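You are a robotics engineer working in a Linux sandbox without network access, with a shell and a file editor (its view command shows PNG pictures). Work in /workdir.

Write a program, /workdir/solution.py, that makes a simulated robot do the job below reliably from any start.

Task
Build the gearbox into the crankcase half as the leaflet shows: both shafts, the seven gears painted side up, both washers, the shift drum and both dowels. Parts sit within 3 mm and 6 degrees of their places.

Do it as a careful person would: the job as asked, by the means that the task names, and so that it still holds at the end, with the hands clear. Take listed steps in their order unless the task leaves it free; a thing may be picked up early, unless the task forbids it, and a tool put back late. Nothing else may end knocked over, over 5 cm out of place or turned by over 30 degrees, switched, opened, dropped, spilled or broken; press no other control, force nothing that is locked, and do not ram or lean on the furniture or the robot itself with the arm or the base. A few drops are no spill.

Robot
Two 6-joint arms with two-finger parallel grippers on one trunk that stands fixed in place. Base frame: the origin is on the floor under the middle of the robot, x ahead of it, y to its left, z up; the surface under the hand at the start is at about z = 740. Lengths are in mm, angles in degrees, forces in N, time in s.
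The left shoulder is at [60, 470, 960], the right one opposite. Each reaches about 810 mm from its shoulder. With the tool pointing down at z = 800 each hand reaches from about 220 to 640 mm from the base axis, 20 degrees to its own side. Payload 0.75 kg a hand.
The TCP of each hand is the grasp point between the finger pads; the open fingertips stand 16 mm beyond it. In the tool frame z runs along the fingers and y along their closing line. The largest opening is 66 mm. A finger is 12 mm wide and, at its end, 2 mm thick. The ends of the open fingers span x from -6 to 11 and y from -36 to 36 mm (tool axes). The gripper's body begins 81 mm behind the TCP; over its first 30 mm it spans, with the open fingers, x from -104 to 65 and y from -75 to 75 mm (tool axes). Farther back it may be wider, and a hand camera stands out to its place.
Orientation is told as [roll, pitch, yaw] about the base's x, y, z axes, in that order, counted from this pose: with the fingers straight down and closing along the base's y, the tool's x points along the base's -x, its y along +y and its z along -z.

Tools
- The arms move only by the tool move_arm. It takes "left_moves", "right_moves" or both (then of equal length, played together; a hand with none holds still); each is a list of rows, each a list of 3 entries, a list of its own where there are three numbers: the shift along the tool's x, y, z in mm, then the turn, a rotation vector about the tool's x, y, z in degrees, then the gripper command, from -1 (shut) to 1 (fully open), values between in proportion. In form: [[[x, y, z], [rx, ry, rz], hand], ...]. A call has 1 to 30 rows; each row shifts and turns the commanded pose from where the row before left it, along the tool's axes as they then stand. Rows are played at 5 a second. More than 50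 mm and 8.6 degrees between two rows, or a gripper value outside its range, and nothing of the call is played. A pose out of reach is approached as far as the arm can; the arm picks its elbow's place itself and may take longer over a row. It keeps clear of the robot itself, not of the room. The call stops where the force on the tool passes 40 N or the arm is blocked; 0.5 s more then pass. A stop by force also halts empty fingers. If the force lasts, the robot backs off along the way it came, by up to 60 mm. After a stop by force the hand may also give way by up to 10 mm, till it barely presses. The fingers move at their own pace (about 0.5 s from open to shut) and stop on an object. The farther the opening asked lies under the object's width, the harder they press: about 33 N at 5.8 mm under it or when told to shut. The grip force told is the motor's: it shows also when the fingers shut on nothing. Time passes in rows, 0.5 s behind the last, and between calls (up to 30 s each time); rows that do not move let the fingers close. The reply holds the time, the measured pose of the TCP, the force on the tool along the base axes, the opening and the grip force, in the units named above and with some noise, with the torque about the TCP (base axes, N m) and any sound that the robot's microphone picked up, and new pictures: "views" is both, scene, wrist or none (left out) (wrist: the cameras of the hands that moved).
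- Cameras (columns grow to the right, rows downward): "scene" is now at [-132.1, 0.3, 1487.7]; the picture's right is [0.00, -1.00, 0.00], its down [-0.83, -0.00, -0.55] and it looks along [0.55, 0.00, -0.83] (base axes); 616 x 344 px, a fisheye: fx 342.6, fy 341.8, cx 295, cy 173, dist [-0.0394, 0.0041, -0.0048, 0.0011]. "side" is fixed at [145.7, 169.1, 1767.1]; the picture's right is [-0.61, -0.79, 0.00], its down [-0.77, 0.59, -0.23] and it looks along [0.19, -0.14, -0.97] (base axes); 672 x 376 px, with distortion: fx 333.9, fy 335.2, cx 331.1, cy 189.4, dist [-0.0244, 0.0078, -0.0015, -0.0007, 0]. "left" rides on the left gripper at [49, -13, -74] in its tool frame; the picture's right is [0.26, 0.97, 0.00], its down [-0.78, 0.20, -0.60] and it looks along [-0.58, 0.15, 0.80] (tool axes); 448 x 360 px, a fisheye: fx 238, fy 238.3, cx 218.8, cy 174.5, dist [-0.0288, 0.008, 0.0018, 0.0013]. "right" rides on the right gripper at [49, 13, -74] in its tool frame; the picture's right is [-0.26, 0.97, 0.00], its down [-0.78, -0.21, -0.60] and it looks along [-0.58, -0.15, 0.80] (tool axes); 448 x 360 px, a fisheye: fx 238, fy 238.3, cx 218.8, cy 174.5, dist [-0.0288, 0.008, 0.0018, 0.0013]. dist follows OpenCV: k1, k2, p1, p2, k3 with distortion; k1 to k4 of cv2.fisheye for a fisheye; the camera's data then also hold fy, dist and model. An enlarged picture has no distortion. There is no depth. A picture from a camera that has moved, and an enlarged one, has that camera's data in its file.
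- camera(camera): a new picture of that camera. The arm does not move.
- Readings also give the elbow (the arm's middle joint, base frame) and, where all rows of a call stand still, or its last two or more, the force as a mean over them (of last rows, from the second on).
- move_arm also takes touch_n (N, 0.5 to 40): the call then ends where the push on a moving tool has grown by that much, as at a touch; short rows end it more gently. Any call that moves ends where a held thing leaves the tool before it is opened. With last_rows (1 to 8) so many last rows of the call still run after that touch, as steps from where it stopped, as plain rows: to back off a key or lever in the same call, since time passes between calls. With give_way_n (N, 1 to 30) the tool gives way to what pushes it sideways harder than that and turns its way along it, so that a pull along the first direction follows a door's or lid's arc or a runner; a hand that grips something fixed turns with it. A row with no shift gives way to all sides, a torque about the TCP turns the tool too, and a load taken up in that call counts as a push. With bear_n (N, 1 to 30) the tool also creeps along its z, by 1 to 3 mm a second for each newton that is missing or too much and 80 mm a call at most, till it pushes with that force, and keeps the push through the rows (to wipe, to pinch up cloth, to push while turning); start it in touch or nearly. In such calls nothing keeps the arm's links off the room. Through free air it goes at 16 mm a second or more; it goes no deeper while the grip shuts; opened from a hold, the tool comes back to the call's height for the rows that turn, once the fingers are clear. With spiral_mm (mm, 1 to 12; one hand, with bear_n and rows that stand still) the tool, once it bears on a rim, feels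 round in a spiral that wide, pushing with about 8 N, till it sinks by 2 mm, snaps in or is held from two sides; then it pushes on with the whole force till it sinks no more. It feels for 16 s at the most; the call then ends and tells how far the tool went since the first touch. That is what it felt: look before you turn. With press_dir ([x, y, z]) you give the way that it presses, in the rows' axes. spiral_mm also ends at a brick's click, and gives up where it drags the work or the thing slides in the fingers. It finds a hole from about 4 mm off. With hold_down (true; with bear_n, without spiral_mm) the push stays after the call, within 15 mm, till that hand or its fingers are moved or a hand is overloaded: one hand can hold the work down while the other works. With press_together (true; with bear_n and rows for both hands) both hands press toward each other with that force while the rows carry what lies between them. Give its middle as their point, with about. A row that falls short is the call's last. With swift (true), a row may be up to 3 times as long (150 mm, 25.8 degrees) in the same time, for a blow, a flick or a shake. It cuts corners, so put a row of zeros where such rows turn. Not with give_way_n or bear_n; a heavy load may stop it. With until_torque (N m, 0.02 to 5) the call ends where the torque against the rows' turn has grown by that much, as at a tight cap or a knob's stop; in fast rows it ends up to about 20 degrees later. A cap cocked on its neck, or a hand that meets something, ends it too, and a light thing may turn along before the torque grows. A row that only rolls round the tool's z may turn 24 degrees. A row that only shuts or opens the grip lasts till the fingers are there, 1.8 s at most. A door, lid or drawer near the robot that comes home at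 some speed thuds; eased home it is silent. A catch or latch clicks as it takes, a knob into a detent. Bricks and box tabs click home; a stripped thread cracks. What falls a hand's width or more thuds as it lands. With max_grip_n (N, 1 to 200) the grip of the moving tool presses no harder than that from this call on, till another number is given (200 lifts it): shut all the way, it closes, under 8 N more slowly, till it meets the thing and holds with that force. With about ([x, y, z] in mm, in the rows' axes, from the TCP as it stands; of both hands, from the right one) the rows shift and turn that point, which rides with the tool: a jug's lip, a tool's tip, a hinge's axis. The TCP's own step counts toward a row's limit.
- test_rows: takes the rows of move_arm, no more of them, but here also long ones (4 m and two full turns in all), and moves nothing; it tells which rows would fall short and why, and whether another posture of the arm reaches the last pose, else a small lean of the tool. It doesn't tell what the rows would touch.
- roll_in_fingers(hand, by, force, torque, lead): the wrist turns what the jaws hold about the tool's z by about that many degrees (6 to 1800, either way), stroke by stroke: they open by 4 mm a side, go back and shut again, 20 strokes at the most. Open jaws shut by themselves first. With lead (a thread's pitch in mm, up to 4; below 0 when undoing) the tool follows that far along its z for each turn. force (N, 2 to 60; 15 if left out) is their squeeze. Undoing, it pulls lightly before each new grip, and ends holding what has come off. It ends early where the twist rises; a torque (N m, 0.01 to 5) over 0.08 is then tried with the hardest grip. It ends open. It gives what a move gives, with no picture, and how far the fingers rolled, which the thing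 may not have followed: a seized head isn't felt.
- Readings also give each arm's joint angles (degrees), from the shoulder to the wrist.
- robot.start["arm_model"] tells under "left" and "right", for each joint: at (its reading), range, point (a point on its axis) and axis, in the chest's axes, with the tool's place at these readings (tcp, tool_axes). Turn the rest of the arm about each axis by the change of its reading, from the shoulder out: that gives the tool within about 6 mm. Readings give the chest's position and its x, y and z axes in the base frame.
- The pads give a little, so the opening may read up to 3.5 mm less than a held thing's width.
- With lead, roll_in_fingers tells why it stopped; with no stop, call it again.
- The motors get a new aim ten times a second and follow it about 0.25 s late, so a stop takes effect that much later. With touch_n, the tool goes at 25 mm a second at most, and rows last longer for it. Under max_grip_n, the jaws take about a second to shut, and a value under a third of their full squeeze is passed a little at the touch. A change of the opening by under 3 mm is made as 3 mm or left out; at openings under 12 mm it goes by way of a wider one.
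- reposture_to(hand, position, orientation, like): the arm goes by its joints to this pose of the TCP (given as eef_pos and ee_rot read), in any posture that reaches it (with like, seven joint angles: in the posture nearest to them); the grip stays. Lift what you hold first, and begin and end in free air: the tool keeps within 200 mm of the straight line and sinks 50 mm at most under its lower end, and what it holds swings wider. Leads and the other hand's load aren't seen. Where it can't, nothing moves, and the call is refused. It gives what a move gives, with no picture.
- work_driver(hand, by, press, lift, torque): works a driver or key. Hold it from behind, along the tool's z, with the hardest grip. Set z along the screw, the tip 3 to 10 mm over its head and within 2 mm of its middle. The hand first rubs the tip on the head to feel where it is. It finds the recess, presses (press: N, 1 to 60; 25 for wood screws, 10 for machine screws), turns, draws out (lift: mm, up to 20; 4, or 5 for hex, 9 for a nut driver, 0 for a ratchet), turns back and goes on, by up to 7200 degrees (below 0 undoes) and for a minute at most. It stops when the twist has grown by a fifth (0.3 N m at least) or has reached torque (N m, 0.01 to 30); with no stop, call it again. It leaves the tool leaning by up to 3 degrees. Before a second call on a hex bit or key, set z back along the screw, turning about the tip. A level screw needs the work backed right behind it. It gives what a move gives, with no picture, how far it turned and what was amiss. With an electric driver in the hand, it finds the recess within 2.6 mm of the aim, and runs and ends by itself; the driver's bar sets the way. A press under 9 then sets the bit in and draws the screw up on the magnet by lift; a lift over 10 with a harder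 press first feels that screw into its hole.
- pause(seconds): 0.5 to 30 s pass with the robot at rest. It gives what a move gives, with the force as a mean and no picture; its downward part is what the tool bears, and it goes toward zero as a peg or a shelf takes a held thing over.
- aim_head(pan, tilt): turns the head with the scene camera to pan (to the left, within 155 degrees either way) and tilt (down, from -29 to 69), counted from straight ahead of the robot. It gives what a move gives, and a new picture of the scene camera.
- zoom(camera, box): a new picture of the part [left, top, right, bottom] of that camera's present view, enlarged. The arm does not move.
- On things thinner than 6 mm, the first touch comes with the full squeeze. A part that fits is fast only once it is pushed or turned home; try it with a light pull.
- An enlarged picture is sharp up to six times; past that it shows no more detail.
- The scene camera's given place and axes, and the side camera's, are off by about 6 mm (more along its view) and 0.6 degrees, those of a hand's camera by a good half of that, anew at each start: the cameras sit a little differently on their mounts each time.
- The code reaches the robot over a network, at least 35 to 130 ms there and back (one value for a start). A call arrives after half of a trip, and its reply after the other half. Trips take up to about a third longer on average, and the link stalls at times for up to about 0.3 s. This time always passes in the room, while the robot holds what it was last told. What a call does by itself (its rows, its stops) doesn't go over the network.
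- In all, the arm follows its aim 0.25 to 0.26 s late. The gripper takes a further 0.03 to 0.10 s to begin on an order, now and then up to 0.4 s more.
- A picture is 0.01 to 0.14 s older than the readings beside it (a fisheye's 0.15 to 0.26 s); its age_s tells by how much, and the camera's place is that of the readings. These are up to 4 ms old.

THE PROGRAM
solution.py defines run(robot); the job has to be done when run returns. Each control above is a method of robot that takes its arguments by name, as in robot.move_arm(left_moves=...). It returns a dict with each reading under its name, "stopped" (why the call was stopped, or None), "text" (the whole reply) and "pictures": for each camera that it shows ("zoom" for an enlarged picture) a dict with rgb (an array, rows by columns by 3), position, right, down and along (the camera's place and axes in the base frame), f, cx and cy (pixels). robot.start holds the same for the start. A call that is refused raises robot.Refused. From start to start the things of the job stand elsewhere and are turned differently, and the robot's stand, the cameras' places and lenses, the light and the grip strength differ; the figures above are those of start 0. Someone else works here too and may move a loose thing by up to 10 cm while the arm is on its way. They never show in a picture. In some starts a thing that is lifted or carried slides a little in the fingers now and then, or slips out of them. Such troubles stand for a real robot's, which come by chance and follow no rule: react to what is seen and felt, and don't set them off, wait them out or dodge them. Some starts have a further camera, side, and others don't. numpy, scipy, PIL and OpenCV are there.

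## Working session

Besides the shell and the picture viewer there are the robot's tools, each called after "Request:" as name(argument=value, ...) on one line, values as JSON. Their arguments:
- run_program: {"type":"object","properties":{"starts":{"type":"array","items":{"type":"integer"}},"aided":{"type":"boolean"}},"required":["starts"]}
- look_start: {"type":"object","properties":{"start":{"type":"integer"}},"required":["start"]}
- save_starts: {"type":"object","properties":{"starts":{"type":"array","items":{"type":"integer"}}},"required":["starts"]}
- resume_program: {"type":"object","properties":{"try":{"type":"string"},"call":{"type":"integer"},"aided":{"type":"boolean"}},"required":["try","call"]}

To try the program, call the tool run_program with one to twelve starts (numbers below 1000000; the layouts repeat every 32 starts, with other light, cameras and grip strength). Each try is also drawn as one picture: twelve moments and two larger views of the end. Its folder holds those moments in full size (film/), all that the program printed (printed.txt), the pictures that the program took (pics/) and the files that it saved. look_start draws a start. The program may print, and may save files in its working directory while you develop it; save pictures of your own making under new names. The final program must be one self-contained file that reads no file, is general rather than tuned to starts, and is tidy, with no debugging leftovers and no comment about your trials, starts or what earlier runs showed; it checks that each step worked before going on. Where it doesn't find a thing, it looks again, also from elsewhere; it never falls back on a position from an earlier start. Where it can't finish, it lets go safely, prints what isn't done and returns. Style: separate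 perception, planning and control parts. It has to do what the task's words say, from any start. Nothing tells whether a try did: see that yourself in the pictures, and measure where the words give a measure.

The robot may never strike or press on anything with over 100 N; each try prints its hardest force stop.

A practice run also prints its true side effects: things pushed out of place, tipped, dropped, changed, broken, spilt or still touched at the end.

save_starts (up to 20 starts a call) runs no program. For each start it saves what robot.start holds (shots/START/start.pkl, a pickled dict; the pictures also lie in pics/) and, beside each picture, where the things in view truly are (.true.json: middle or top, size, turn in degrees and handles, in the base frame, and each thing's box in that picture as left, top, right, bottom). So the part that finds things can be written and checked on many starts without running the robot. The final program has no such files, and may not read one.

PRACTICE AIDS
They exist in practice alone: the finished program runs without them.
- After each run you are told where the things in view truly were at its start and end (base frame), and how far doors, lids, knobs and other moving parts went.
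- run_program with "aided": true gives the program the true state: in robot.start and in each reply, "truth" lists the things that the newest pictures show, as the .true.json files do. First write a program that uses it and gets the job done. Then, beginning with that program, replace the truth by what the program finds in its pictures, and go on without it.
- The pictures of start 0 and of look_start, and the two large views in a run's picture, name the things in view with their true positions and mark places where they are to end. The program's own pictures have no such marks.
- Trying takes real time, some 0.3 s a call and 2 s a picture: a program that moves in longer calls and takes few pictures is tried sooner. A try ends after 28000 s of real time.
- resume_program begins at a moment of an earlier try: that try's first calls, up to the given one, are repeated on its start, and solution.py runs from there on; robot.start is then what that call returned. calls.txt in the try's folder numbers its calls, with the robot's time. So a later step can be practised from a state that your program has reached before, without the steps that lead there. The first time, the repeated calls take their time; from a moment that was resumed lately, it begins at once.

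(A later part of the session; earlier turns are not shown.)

```bash
cd /workdir && ls && ls src dev && wc -l src/*.py && cat src/60_job.py
```

```text
__pycache__
dev
pics
runs
shots
solution.py
src
src_old1
src_old2
src_old3
src_old4
src_old5
src_old6
src_old7
src_old8
src_old9
start0
view
dev:
ba.py
base.py
boot.pkl
calls.py
ch1.py
d1.py
d2.py
d3.py
d4.py
d5.py
dd.py
drop1.py
drop2.py
e1.py
e2.py
e3.py
ent.py
ent2.py
ent3.py
ent4.py
ent5.py
ent6.py
exp1.py
exp10.py
exp2.py
exp3.py
exp4.py
exp5.py
exp5b.py
exp6.py
exp7.py
exp8.py
exp9.py
f1.py
f10.py
f2.py
f3.py
f4.py
f5.py
f6.py
f7.py
f8.py
f9.py
falls.py
fd.py
final.py
fits.py
g1.py
g2.py
h1.py
h10.py
h11.py
h12.py
h13.py
h2.py
h3.py
h4.py
h5.py
h6.py
h7.py
h8.py
h9.py
held.pkl
j1.py
j10.py
j2.py
j3.py
j4.py
j5.py
j6.py
j7.py
j8.py
j9.py
kin.py
layouts.py
leaf.pkl
leaf.py
m1.py
map.py
mk.sh
mont.py
mt.py
off.py
p1.py
p10.py
p2.py
p3.py
p4.py
p5.py
p6.py
p7.py
p8.py
p9.py
pics.py
q1.py
q2.py
q3.py
q4.py
q5.py
rec.py
replay.py
resume.py
rows.py
s1.py
s2.py
slips.py
st.py
st2.py
st3.py
st4.py
steps.pkl
sub.py
t.sh
t1.py
t10.py
t11.py
t12.py
t13.py
t14.py
t2.py
t3.py
t4.py
t5.py
t6.py
t7.py
t8.py
t9.py
truths.py
unused.py
vis0.py
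w1.py
w2.py
w3.py
w4.py
w5.py
w6.py
xbase.py

src:
00_head.py
10_geometry.py
20_models.py
22_parts.py
24_bench.py
30_perception.py
32_partfit.py
34_finder.py
40_planning.py
50_control.py
60_job.py
    18 src/00_head.py
   164 src/10_geometry.py
    88 src/20_models.py
   374 src/22_parts.py
   105 src/24_bench.py
   333 src/30_perception.py
    86 src/32_partfit.py
   283 src/34_finder.py
   408 src/40_planning.py
   239 src/50_control.py
   534 src/60_job.py
  2632 total
# ======================================================================================
# The job: looking round the workplace, and fitting the parts
# ======================================================================================

class Workplace:
    """The arms, the bench and the parts. It moves the arms about and keeps track of the parts."""

    def __init__(self, robot):
        self.robot = robot
        self.arms = {hand: Arm(robot, hand) for hand in SIDES}
        self.parts = gearbox()
        self.working = None
        self.snags = np.zeros((0, 3))
        self.hunches, self.letdowns = [], []
        self.looks = 0
        self.surroundings = self.bench = self.scene = self.scene_balance = None

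    def relief(self, *without):
        """The bench with all parts but these, and with the places where the fingers have met something."""
        return self.bench.with_parts([part for part in self.parts if part not in without]).with_points(self.snags)

    def missing(self, shape=None):
        return [part for part in self.parts if part.pose is None and shape in (None, part.shape)]

    def set_up(self):
        """Finds the crankcase, the leaflet and the parts, and learns where the arms truly are."""
        for arm in self.arms.values():
            arm.anchor()
            arm.follow([PARKED])
        base = self.find_bench()
        for arm in self.arms.values():
            arm.model = ArmModel(arm.hand, base, arm.stated_mount)
        unseen = self.scan_scene(False)
        for arm in self.arms.values():
            self.calibrate(arm)
        self.comb(self.low_places, 6, False, unseen)
        self.comb(self.low_places, 10, True)

    def find_bench(self):
        """Places the scene camera and the fixed things. Returns the base frame in the bench frame."""
        for pan, tilt in ((0, 52), (8, 46), (-8, 58)):
            picture = self.robot.aim_head(pan=pan, tilt=tilt)["pictures"]["scene"]
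            base = find_case(View(picture, stated_pose(picture))).pose.inverse()
            self.scene = View(picture, base @ stated_pose(picture))
            zoomed = self.robot.zoom(camera="scene", box=box_round(self.scene, CASE_EDGES.points, 60))
            close = View(zoomed["pictures"]["zoom"], self.scene.pose)
            fit = locate_camera([close], stiffness(10, 10, 15, 0.7, 0.7, 0.7))
            trace("case", fit.matched, fit.expected, base.inverse().p)
            if fit.share > 0.5:
                self.scene.pose = close.pose = fit.pose
                self.scene_balance = white_balance(close)
                self.scene.blockers = [Relief.of_surroundings(base, None).with_crankcase()]
                self.surroundings = Relief.of_surroundings(base, find_leaflet(self.scene).pose)
                self.bench = self.surroundings.with_crankcase()
                return base
        raise Trouble("the crankcase is not to be seen")

    def calibrate(self, arm):
        self.use(arm)
        for _ in range(12):
            self.travel(arm, survey_posture(arm.model, self.relief(), arm.q))
            view = self.look(arm)
            if len(arm.model.sightings) >= 7:
                arm.balance = arm.balance * white_balance(view)
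                return
        raise Trouble(f"the {arm.hand} hand's camera does not find the crankcase")

    def use(self, arm):
        """Parks the arm that has been working, unless it is this one."""
        if self.working not in (None, arm):
            self.travel(self.working, PARKED)
        if arm and arm is not self.working:
            arm.anchor()
        self.working = arm

    def travel(self, arm, q, part=None, held=None):
        points = gripper_points(arm.width)[::3]
        if part:
            points = np.vstack([points, held.apply(part.shape.hull)])
        postures = route(arm.model, self.relief(part), arm.q, q, points, arm.payload)
        if postures is None:
            raise Trouble("there is no free way")
        arm.follow(postures, pace=15 if part else 45, still=2)

    def look(self, arm, part=None):
        """A picture from the hand's camera. Where the crankcase shows in it, the arm learns from it."""
        view = arm.picture()
        view.blockers = [Fingers(arm.tool, arm.width), *self.parts]
        doubt = arm.model.doubt(arm.q)
        loose = stiffness(20, 20, 20, 5, 5, 5)
        if np.sqrt(np.diag(doubt)[3:]).max() > 0.4:
            fit = search_camera(view, loose)
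        else:
            fit = locate_camera([view], np.linalg.inv(doubt))
            guess, view.pose = view.pose, fit.pose
            fit = locate_camera([view], loose, (2, 1.5))
            view.pose = guess
        trace("look", arm.hand, fit.matched, fit.expected, view.pose.change_to(fit.pose))
        if fit.matched > 50 and fit.share > 0.5:
            arm.model.learn(arm.q, fit)
        view.pose = arm.model.camera(arm.q)
        view.blockers = [Fingers(arm.tool, arm.width), self.bench, *(p for p in self.parts if p is not part)]
        return view

    def close_up(self, arm, view, points):
        points = points[view.framed(points)]
        if len(points) == 0:
            return view
        close = arm.picture(box_round(view, points, 40))
        close.blockers = view.blockers
        return close

    def places(self, wanted):
        """The wanted ones of places all over the mat, at the height of a small part."""
        places = grid(np.arange(*MAT[:2], 10), np.arange(*MAT[2:], 10), [0])
        places[:, 2] = self.bench.height(places) + 12
        return places[wanted(places)]

    def view_of(self, points, frame, distance, slant):
        """An enlarged view that holds the frame, from where a hand's camera sees these points well."""
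        self.looks += 1
        options = [(*lookout(arm.model, self.relief(), points, distance, slant, self.looks), arm)
                   for arm in self.arms.values()]
        _, q, arm = min(options, key=lambda option: option[0] + (option[2] is not self.working))
        if q is None:
            return None
        self.use(arm)
        self.travel(arm, q)
        return self.close_up(arm, self.look(arm), frame)

    def identify(self, views, wanted, tumbled):
        """Gives the missing parts the poses in which these views show them.

        Where parts may have tumbled there is more to mistake for them, so each sighting gets a close look."""
        for shape in (COUNTERSHAFT, MAIN_SHAFT, *GEARS.values(), DRUM, WASHER, DOWEL):
            for sighting in search(views, self.parts, shape, wanted, tumbled)[:4] if self.missing(shape) else []:
                for part in self.missing(shape)[:1]:
                    if tumbled and sighting.merit > least_merit(shape) - 0.13:
                        self.inspect(part, sighting.pose)
                    elif sighting.merit > least_merit(shape):
                        part.pose = sighting.pose
                        trace("found", part.name, part.pose.p, part.pose.axis)

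    def inspect(self, part, pose):
        """Takes a close look at a pose that the part may have. What shows there is kept as a hunch."""
        def near(places):
            return norm(places[..., :2] - middle[:2], axis=-1) < 15

        shape, middle = part.shape, pose.apply(part.shape.middle)
        if sum(near(hunch.pose.apply(shape.middle)) for owner, hunch in self.hunches if owner is part) > 1:
            return
        hull = pose.apply(shape.hull[::3])
        frame = middle + (hull - middle) * 1.2 + circle(len(hull)) * 10
        view = self.view_of(hull[hull[:, 2] > middle[2]], frame, 200, 28)
        found = search([view], self.parts, shape, near, True) if view else []
        hunch = found[0] if found else Sighting(pose, 0.0)
        hunch.merit -= 0.1 * sum(near(place) for owner, place in self.letdowns if owner is shape)
        self.hunches.append((part, hunch))
        trace("inspected", part.name, middle, round(hunch.merit, 2), hunch.pose.apply(shape.middle), hunch.pose.axis)
        show(part, view, hunch.pose, balance=self.working.balance) if view else None
        if hunch.merit > least_merit(shape) + 0.05:
            part.pose = hunch.pose

    def open_places(self, places):
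        return self.surroundings.height(places, 3) <= MAT_Z

    def low_places(self, places):
        return self.open_places(places) & (self.bench.height(places, -2) < RACK_Z + 2)

    def scan_scene(self, tumbled):
        """Looks for the missing parts with the scene camera. Returns the places that it cannot see."""
        self.use(None)
        views = []
        for corner in grid([-213, -10], [-360, -141, 79], [MAT_Z]):
            box = box_round(self.scene, corner + grid([0, 205], [0, 219], [0, 50]), 40)
            picture = self.robot.zoom(camera="scene", box=box)["pictures"]["zoom"]
            views.append(View(picture, self.scene.pose, self.scene_balance, [self.bench, *self.parts]))
        self.identify(views, self.low_places, tumbled)
        places = self.places(self.low_places)
        return places[~np.any([view.sees(places - UP * 10) for view in views], 0)]

    def comb(self, wanted, looks, tumbled, places=None):
        """Looks at the wanted places, or just at these of them, with the hands' cameras till no part is missing."""
        places = self.places(wanted) if places is None else places
        for _ in range(looks):
            if not self.missing() or len(places) == 0:
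                return
            near = norm(places[:, None, :2] - places[:, :2], axis=2) < 85
            near = near[near.sum(1).argmax()]
            trace("comb", places[near].mean(0), len(places), near.sum())
            view = self.view_of(places[near][::4], places[near].mean(0) + circle(12) * 105, 250, 12)
            if view:
                self.identify([view], wanted, tumbled)
            places = places[~view.sees(places) if view else ~near]

    def best_hunch(self, part, leniency):
        """The likeliest pose that close looks have given for the part, if it falls short by no more than this."""
        hunches = [hunch for owner, hunch in self.hunches if owner is part]
        best = max(hunches, key=lambda hunch: hunch.merit, default=None)
        return best.pose if best and best.merit > least_merit(part.shape) - leniency else None

    def find_again(self, part):
        """Looks for a part that is not where it was: in the seats near there, round about, and then everywhere."""
        def nearby(places):
            return self.open_places(places) & (norm(places[..., :2] - last_seen[:2], axis=-1) < 125)

        last_seen = CASE_MIDDLE if part.last_seen is None else part.last_seen
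        self.hunches = []
        for seat in sorted(open_seats(self.parts, part.shape), key=lambda seat: norm(seat.pose.p - last_seen)):
            if part.pose is None and norm((seat.pose.p - last_seen)[:2]) < 30:
                self.inspect(part, seat.pose)
        self.comb(nearby, 4, True)
        if part.pose is None and not self.best_hunch(part, 0):
            self.comb(self.low_places, 4, True, self.scan_scene(True))
        if not self.best_hunch(part, 0.05):
            self.comb(self.open_places, 8, True)
        part.pose = part.pose or self.best_hunch(part, 0.2)
        if part.pose is None:
            raise Vanished("it is nowhere to be seen")
        for twin in self.parts:
            if twin.shape is part.shape and not twin.fitted and twin.seat.holds(part.pose):
                part.pose, twin.pose, twin.fitted = twin.pose, part.pose, True
                trace("found seated", twin.name)
                return

    def measure(self, arm, part):
        """Measures a loose part from close by. Tells whether it is there."""
        view = self.look(arm, part)
        first = measure_resting([view], part.shape, settled(self.relief(part), part.shape, part.pose), 12)
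        close = self.close_up(arm, view, first.pose.apply(part.shape.hull))
        fit = measure_resting([close], part.shape, first.pose, 1.5)
        trace("measure", part.name, first.matched, first.expected, fit.matched, fit.expected, round(likeness(close, part.shape, fit.pose), 2), fit.pose.p, fit.pose.axis, "moved", fit.pose.p - part.pose.p)
        show(part, close, fit.pose)
        there = merit(close, part.shape, fit) > 0.38 or fit.share > 0.65 or merit(view, part.shape, first) > 0.52
        if there:
            part.pose = fit.pose
        return there

    def measure_held(self, arm, part, held):
        """The pose in the tool's frame of the part that the arm holds; None if it cannot be made out."""
        shape, part.pose = part.shape, arm.tool @ held
        view = self.look(arm, part)
        tool, guess = arm.tool, arm.tool @ held
        sunk = [guess.raised(-depth) for depth in ((0, 16, 32) if shape.length > 50 else (0,))]
        starts = [start for pose in sunk for start in slid_poses(view, shape, tool, pose, 9, range(-36, 37, 12))]
        rough = measure_held(view, shape, tool, guess, starts).pose
        close = self.close_up(arm, view, np.vstack([guess.apply(shape.hull), rough.apply(shape.hull)]))
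        starts = [start for pose in (guess, rough) for start in slid_poses(close, shape, tool, pose, 2.5)]
        fit = measure_held(close, shape, tool, guess, starts)
        if fit.share < 0.7:
            slid = [guess.shifted(tool.R @ shift) for shift in grid([-5, 0, 5], [0], [-5, 0, 5])]
            slid += [guess.raised(-depth) for depth in range(10, 41, 5) if shape.length > 50]
            starts = [start for pose in slid for start in slid_poses(close, shape, tool, pose, 2.5, range(-24, 25, 12))]
            fit = measure_held(close, shape, tool, guess, [fit.pose, *starts])
        if fit.share > 0.5:
            off_middle = tool.local(fit.pose.along(fit.pose.local(tool.apply(PINCH))[2]))[1]
            arm.model.fingers = arm.model.fingers.shifted([0, 0.6 * off_middle, 0])
        now = arm.tool.inverse() @ fit.pose
        trace("held", part.name, fit.matched, fit.expected, "shift", now.p - held.p, "turn", turn_vector(swing(held.axis, now.axis)), "w", arm.width)
        show(part, close, fit.pose, tool=tool, guess=guess, width=arm.width, balance=arm.balance)
        return now if fit.share > 0.25 else None

    def measure_seated(self, arm, part, seat):
        """Measures a part that was left in this seat. Tells whether it is there."""
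        view = self.look(arm, part)
        close = self.close_up(arm, view, seat.pose.apply(part.shape.hull))
        fit = measure_seated([close], part.shape, seat)
        trace("seated", part.name, fit.matched, fit.expected, round(likeness(close, part.shape, fit.pose), 2), fit.pose.p - seat.pose.p, fit.pose.axis)
        show(part, close, fit.pose)
        part.pose = fit.pose
        return fit.share > 0.25


class Fitter:
    """Takes the parts up and fits them, one after the other."""
    CARRIES, TROUBLES = 16, 8  # the most for one part
    ENTRIES = ((0, False), (0, False), (1.7, False), (-1.7, False), (0, True), (0, True))  # shift of aim, feeling round

    def __init__(self, workplace):
        self.place = workplace
        self.parts = workplace.parts
        self.models = [arm.model for arm in workplace.arms.values()]

    def loose(self):
        return [part for part in self.parts if part.pose is not None and not part.fitted]

    def plan_for(self, part, pose, seat, *without):
        others = [other for other in self.loose() if other not in (part, *without)]
        if any(other.is_over(part.shape, place) for other in others for place in (pose, seat.pose)):
            return None
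        return plan_carry(self.models, self.place.relief(part, *without), part.shape, pose, seat)

    def neighbours(self, part):
        """The loose parts near this one or near its seat, the nearest first."""
        def gap(other):
            apart = min(norm((other.middle - place)[:2]) for place in (part.middle, part.seat.pose.p))
            return apart - other.shape.length / 2

        return sorted((other for other in self.loose() if other is not part and gap(other) < 100), key=gap)

    def plan(self, part):
        """The next carry towards fitting this part, and what it moves: the part, or one that is in the way.

        Of two like parts, the handier one is taken."""
        twins = [twin for twin in self.loose() if twin.shape is part.shape]
        options = [(twin, pose) for twin in twins for pose in like_poses(part.shape, twin.pose)]
        plans = [(self.plan_for(twin, pose, part.seat), twin, pose) for twin, pose in options]
        carry, twin, pose = min(plans, key=lambda plan: cost_of(plan[0]))
        twin.pose = part.pose
        part.pose = pose
        if carry is None or carry.take.cost + carry.take.grasp.cost > 2.5:
            for other in self.neighbours(part)[:3]:
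                gain = min(cost_of(carry), 99) - cost_of(self.plan_for(part, part.pose, part.seat, other))
                relief = self.place.relief(other)
                clearing = gain > 2 and plan_clearing(self.models, relief, other, part.middle, gain - 1)
                if clearing:
                    trace("plan clearing", other.name, round(gain, 1), round(clearing.cost, 1), clearing.seat.pose.p)
                    return other, clearing
        if carry is None and len(self.place.snags):
            self.place.snags = self.place.snags[:0]
            return self.plan(part)
        if carry is None:
            self.place.letdowns.append((part.shape, part.middle))
            part.last_seen, part.pose = part.middle, None
            raise Trouble("there is no way to take it")
        trace("plan", part.name, carry.take.model.hand, round(carry.take.cost, 1), round(carry.leave.cost, 1), "lean", round(angle_between(carry.take.tool.axis, -UP)), round(angle_between(carry.leave.tool.axis, -UP)), carry.take.grasp.grip.height, carry.take.grasp.roll, "" if carry.seat is part.seat else ("via", carry.seat.pose.p))
        return part, carry

    def approach(self, arm, part, stance):
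        """Brings the open hand over the part and measures it there. Returns the stance that suits it then."""
        arm.opening = OPEN
        for _ in range(3):
            over = stance.tool.raised(height_over_pinch(part.pose, stance.grasp) + HOVER)
            self.place.travel(arm, arm.model.joints(over))
            if not self.place.measure(arm, part):
                self.place.letdowns.append((part.shape, part.middle))
                raise Lost("it is not where it was seen")
            planned = stance.tool
            stance = pick_stance(arm.model, self.place.relief(part), part.pose, stance.grasp, planned)
            if stance is None:
                raise Trouble("it cannot be taken as planned")
            if norm(planned.change_to(stance.tool)[3:]) < 15:
                break
        return stance

    def take(self, arm, part, stance):
        """Grips the part and draws it out of what it stands in. Returns the grasp that came of it."""
        stance = self.approach(arm, part, stance)
        aim, grasp, top = stance.tool, stance.grasp, height_over_pinch(part.pose, stance.grasp)
        arm.opening = stance.opening
        arm.settle(aim.raised(top + 16), PINCH, 1.8, 6)
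        if top > 12:
            arm.go_straight(aim.raised(10))
        arm.settle(aim.raised(6), PINCH, 0.9, 4)
        if grasp.grip.ledge is not None:
            left = arm.slide(aim.raised(-4), PINCH, 2.5, 6.5, 0.9) - 4
            if not grasp.grip.offset:
                arm.ease()
        else:
            left = arm.slide(aim, PINCH, 4, 6, 0.9)
        trace("at part", round(left, 1), arm.miss(aim, PINCH), arm.force)
        if left > 4:
            tips = gripper_points(stance.opening)
            self.place.snags = np.vstack([self.place.snags, arm.tool.apply(tips[tips[:, 2] > FINGERTIP - 1])])
            raise Lost("the fingers met something on their way down")
        arm.grip(0)
        trace("gripped", arm.width, arm.miss(aim, PINCH), arm.force)
        if not -4 < arm.width - grasp.grip.width < 1.5:
            arm.grip(stance.opening)
            self.place.letdowns.append((part.shape, part.middle))
            raise Lost("the fingers did not close on it")
        arm.held_width, arm.payload = arm.width, part.shape.weight
        self.place.snags, self.place.letdowns = self.place.snags[:0], []
        height = grasp.held.local(PINCH)[2]
        free = [0, 1, 0] if abs(grasp.held.axis[1]) > 0.5 else [1, 0, 1]
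        middle, axis = arm.tool.local(part.pose.along(height)), unit(part.pose.axis @ arm.tool.R * free)
        middle[1] = grasp.grip.offset
        held = Pose(middle - axis * height, swing(grasp.held.axis, axis) @ grasp.held.R)
        sunk = self.place.relief(part).height(part.pose.p) - part.pose.p[2]
        if sunk > 5 and part.pose.axis[2] > 0.95:
            arm.slide(arm.tool.raised(sunk + 1), held.p, 6, 22, 1.5, 0.5)
        return Grasp(part.shape, grasp.grip, held)

    def bring(self, arm, part, grasp, stance, seat):
        """Carries the part over the seat and measures how it sits in the fingers.

        Returns the stance that suits that."""
        relief, final = self.place.relief(part), seat is part.seat
        if seat.carrier:
            top = seat.carrier.pose.along(seat.carrier.shape.length)
            seat = Seat(Pose((*top[:2], seat.pose.p[2])), seat.mouth, seat.carrier)
        for attempt in range(3):
            hover = 22 + 8 * (part.shape.length > 50) + 12 * (attempt == 2)
            over = stance.tool.raised(seat.mouth - (stance.tool @ grasp.held).p[2] + hover)
            self.place.travel(arm, arm.model.joints(over), part, grasp.held)
            matters = seat.depth or (part.shape.slender and seat.pose.axis[2] > 0.5)
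            held = self.place.measure_held(arm, part, grasp.held) if matters else grasp.held
            if held is None:
                continue
            grasp.held = held
            planned, stance = stance.tool, seat_stance(arm.model, relief, seat, grasp, stance.tool)
            if stance is None:
                raise Misheld("it sits badly in the fingers")
            trace("replanned", round(stance.cost, 1), planned.change_to(stance.tool))
            if norm(planned.change_to(stance.tool)[3:]) < 8 or attempt == 2:
                return stance
        if final:
            raise Misheld("it cannot be made out in the fingers")
        return stance

    def insert(self, arm, part, stance, seat, shift, feel):
        """Lowers the part into its seat. If it does not go in at once, it may feel for the way.

        The aim is shifted along the tool's x, the way in which the camera is least sure of the part."""
        aim, held = stance.tool.shifted(unit(stance.tool.R[:, 0] * [1, 1, 0]) * shift), stance.grasp.held
        foot, depth = held.p, seat.mouth - (aim @ held).p[2]
        arm.settle(aim.raised(depth + 11), foot, 2.0, 5)
        if seat.depth == 0:
            arm.settle(aim.raised(5), foot, 3, 3)
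            arm.slide(aim.raised(-2), foot, 2.5, 7, 0.9, 1.5)
        else:
            entered = arm.enter(aim.raised(depth), foot, 0.9 if seat.carrier else 0.5)
            trace("entered", 0 if entered else 9, arm.miss(aim.raised(depth), foot), arm.force)
            if not entered and feel:
                arm.feel_in(3, 6)
                now = self.place.measure_held(arm, part, held)
                if now and angle_between(now.axis, held.axis) < 8:
                    aim, foot = aim.shifted(aim.R @ (foot - now.p)), now.p
                    miss = arm.miss(aim.raised(depth), foot)
                    entered = miss[2] > 2.5 and norm(miss[:2]) < 5
            if not entered:
                raise Trouble("it does not find its way in")
            left = arm.slide(aim, foot, 12 if seat.carrier else 4, 11, 2 if seat.carrier else 1, 0.7)
            trace("down", round(left, 1), arm.miss(aim, foot), arm.force)
            if left > max(3.5, depth - 8):
                raise Trouble("it does not go in")
        if arm.force[2] + arm.payload > 4:
            arm.ease()

    def let_go(self, arm, part, stance, seat):
        """Opens the hand, draws it off, and looks whether the part has stayed in its seat."""
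        arm.grip(stance.opening)
        part.pose = seat.pose
        top = max(seat.mouth, seat.pose.apply(part.shape.hull)[:, 2].max())
        arm.rise(top - arm.tool.apply(PINCH)[2] + 25)
        arm.grip(OPEN)
        if seat is not part.seat:
            return
        if not self.place.measure_seated(arm, part, seat):
            raise Lost("it is not in its seat")
        part.fitted = part.pose.p[2] < seat.pose.p[2] + 3

    def deliver(self, arm, part, grasp, stance, seat):
        """Leaves the part that the arm holds in a seat."""
        for attempt, entry in enumerate(self.ENTRIES, 1):
            try:
                stance = self.bring(arm, part, grasp, stance, seat)
                self.insert(arm, part, stance, seat, *entry)
                break
            except Trouble as trouble:
                trace("TROUBLE holding", trouble)
                if arm.held_width is not None:
                    arm.rise(15)
                if arm.held_width is None or attempt == len(self.ENTRIES) or isinstance(trouble, Misheld):
                    raise
        self.let_go(arm, part, stance, seat)

    def set_aside(self, arm, part, grasp):
        """Puts the part that the arm holds down in a free place, to be taken anew."""
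        relief = self.place.relief(part)
        for tilt in (0, 90):
            seats = spare_seats(relief, part.shape, tilt)
            options = [(seat_stance(arm.model, relief, seat, grasp), seat) for seat in seats]
            stance, seat = min(options, key=lambda option: cost_of(option[0]), default=(None, None))
            if stance:
                self.deliver(arm, part, grasp, stance, seat)
                return

    def carry(self, part, plan):
        """Carries out a plan. If it goes wrong, the hand is taken away empty, and a lost part is looked for."""
        arm = self.place.arms[plan.take.model.hand]
        try:
            self.place.use(arm)
            grasp = self.take(arm, part, plan.take)
            try:
                self.deliver(arm, part, grasp, plan.leave, plan.seat)
            finally:
                if arm.held_width is not None:
                    self.set_aside(arm, part, grasp)
        except Trouble as trouble:
            if isinstance(trouble, (Lost, Halted)) or arm.held_width is not None:
                part.last_seen, part.pose = arm.tool.apply(PINCH), None
            self.withdraw(arm)
            raise

    def withdraw(self, arm):
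        """Takes the hand up and away after a step that failed."""
        if arm.opening == 0:
            arm.grip(min(OPEN, arm.width + 8))
        arm.rise(max(20, TRAVEL_Z + FINGERTIP - arm.tool.p[2]))
        arm.grip(OPEN)

    def install(self, part):
        """Tries till the part is seen in its seat. Tells whether it is."""
        troubles = 0
        for _ in range(self.CARRIES):
            try:
                for lost in self.place.missing():
                    if lost is part or lost.last_seen is not None:
                        self.place.find_again(lost)
                if not part.fitted:
                    self.carry(*self.plan(part))
            except Trouble as trouble:
                print(f"{part.name}: {trouble}")
                trace("TROUBLE", part.name, trouble)
                troubles += trouble.tries
            if part.fitted or troubles >= self.TROUBLES:
                break
        return part.fitted


def main(robot):
    workplace = Workplace(robot)
    try:
        workplace.set_up()
        fitter = Fitter(workplace)
        for part in workplace.parts:
            if not fitter.install(part):
                break
        workplace.use(None)
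    except Trouble as trouble:
        print(f"Stopped: {trouble}")
    undone = [part.name for part in workplace.parts if not part.fitted]
    print("Not fitted: " + ", ".join(undone) if undone else "The gearbox is built.")
```

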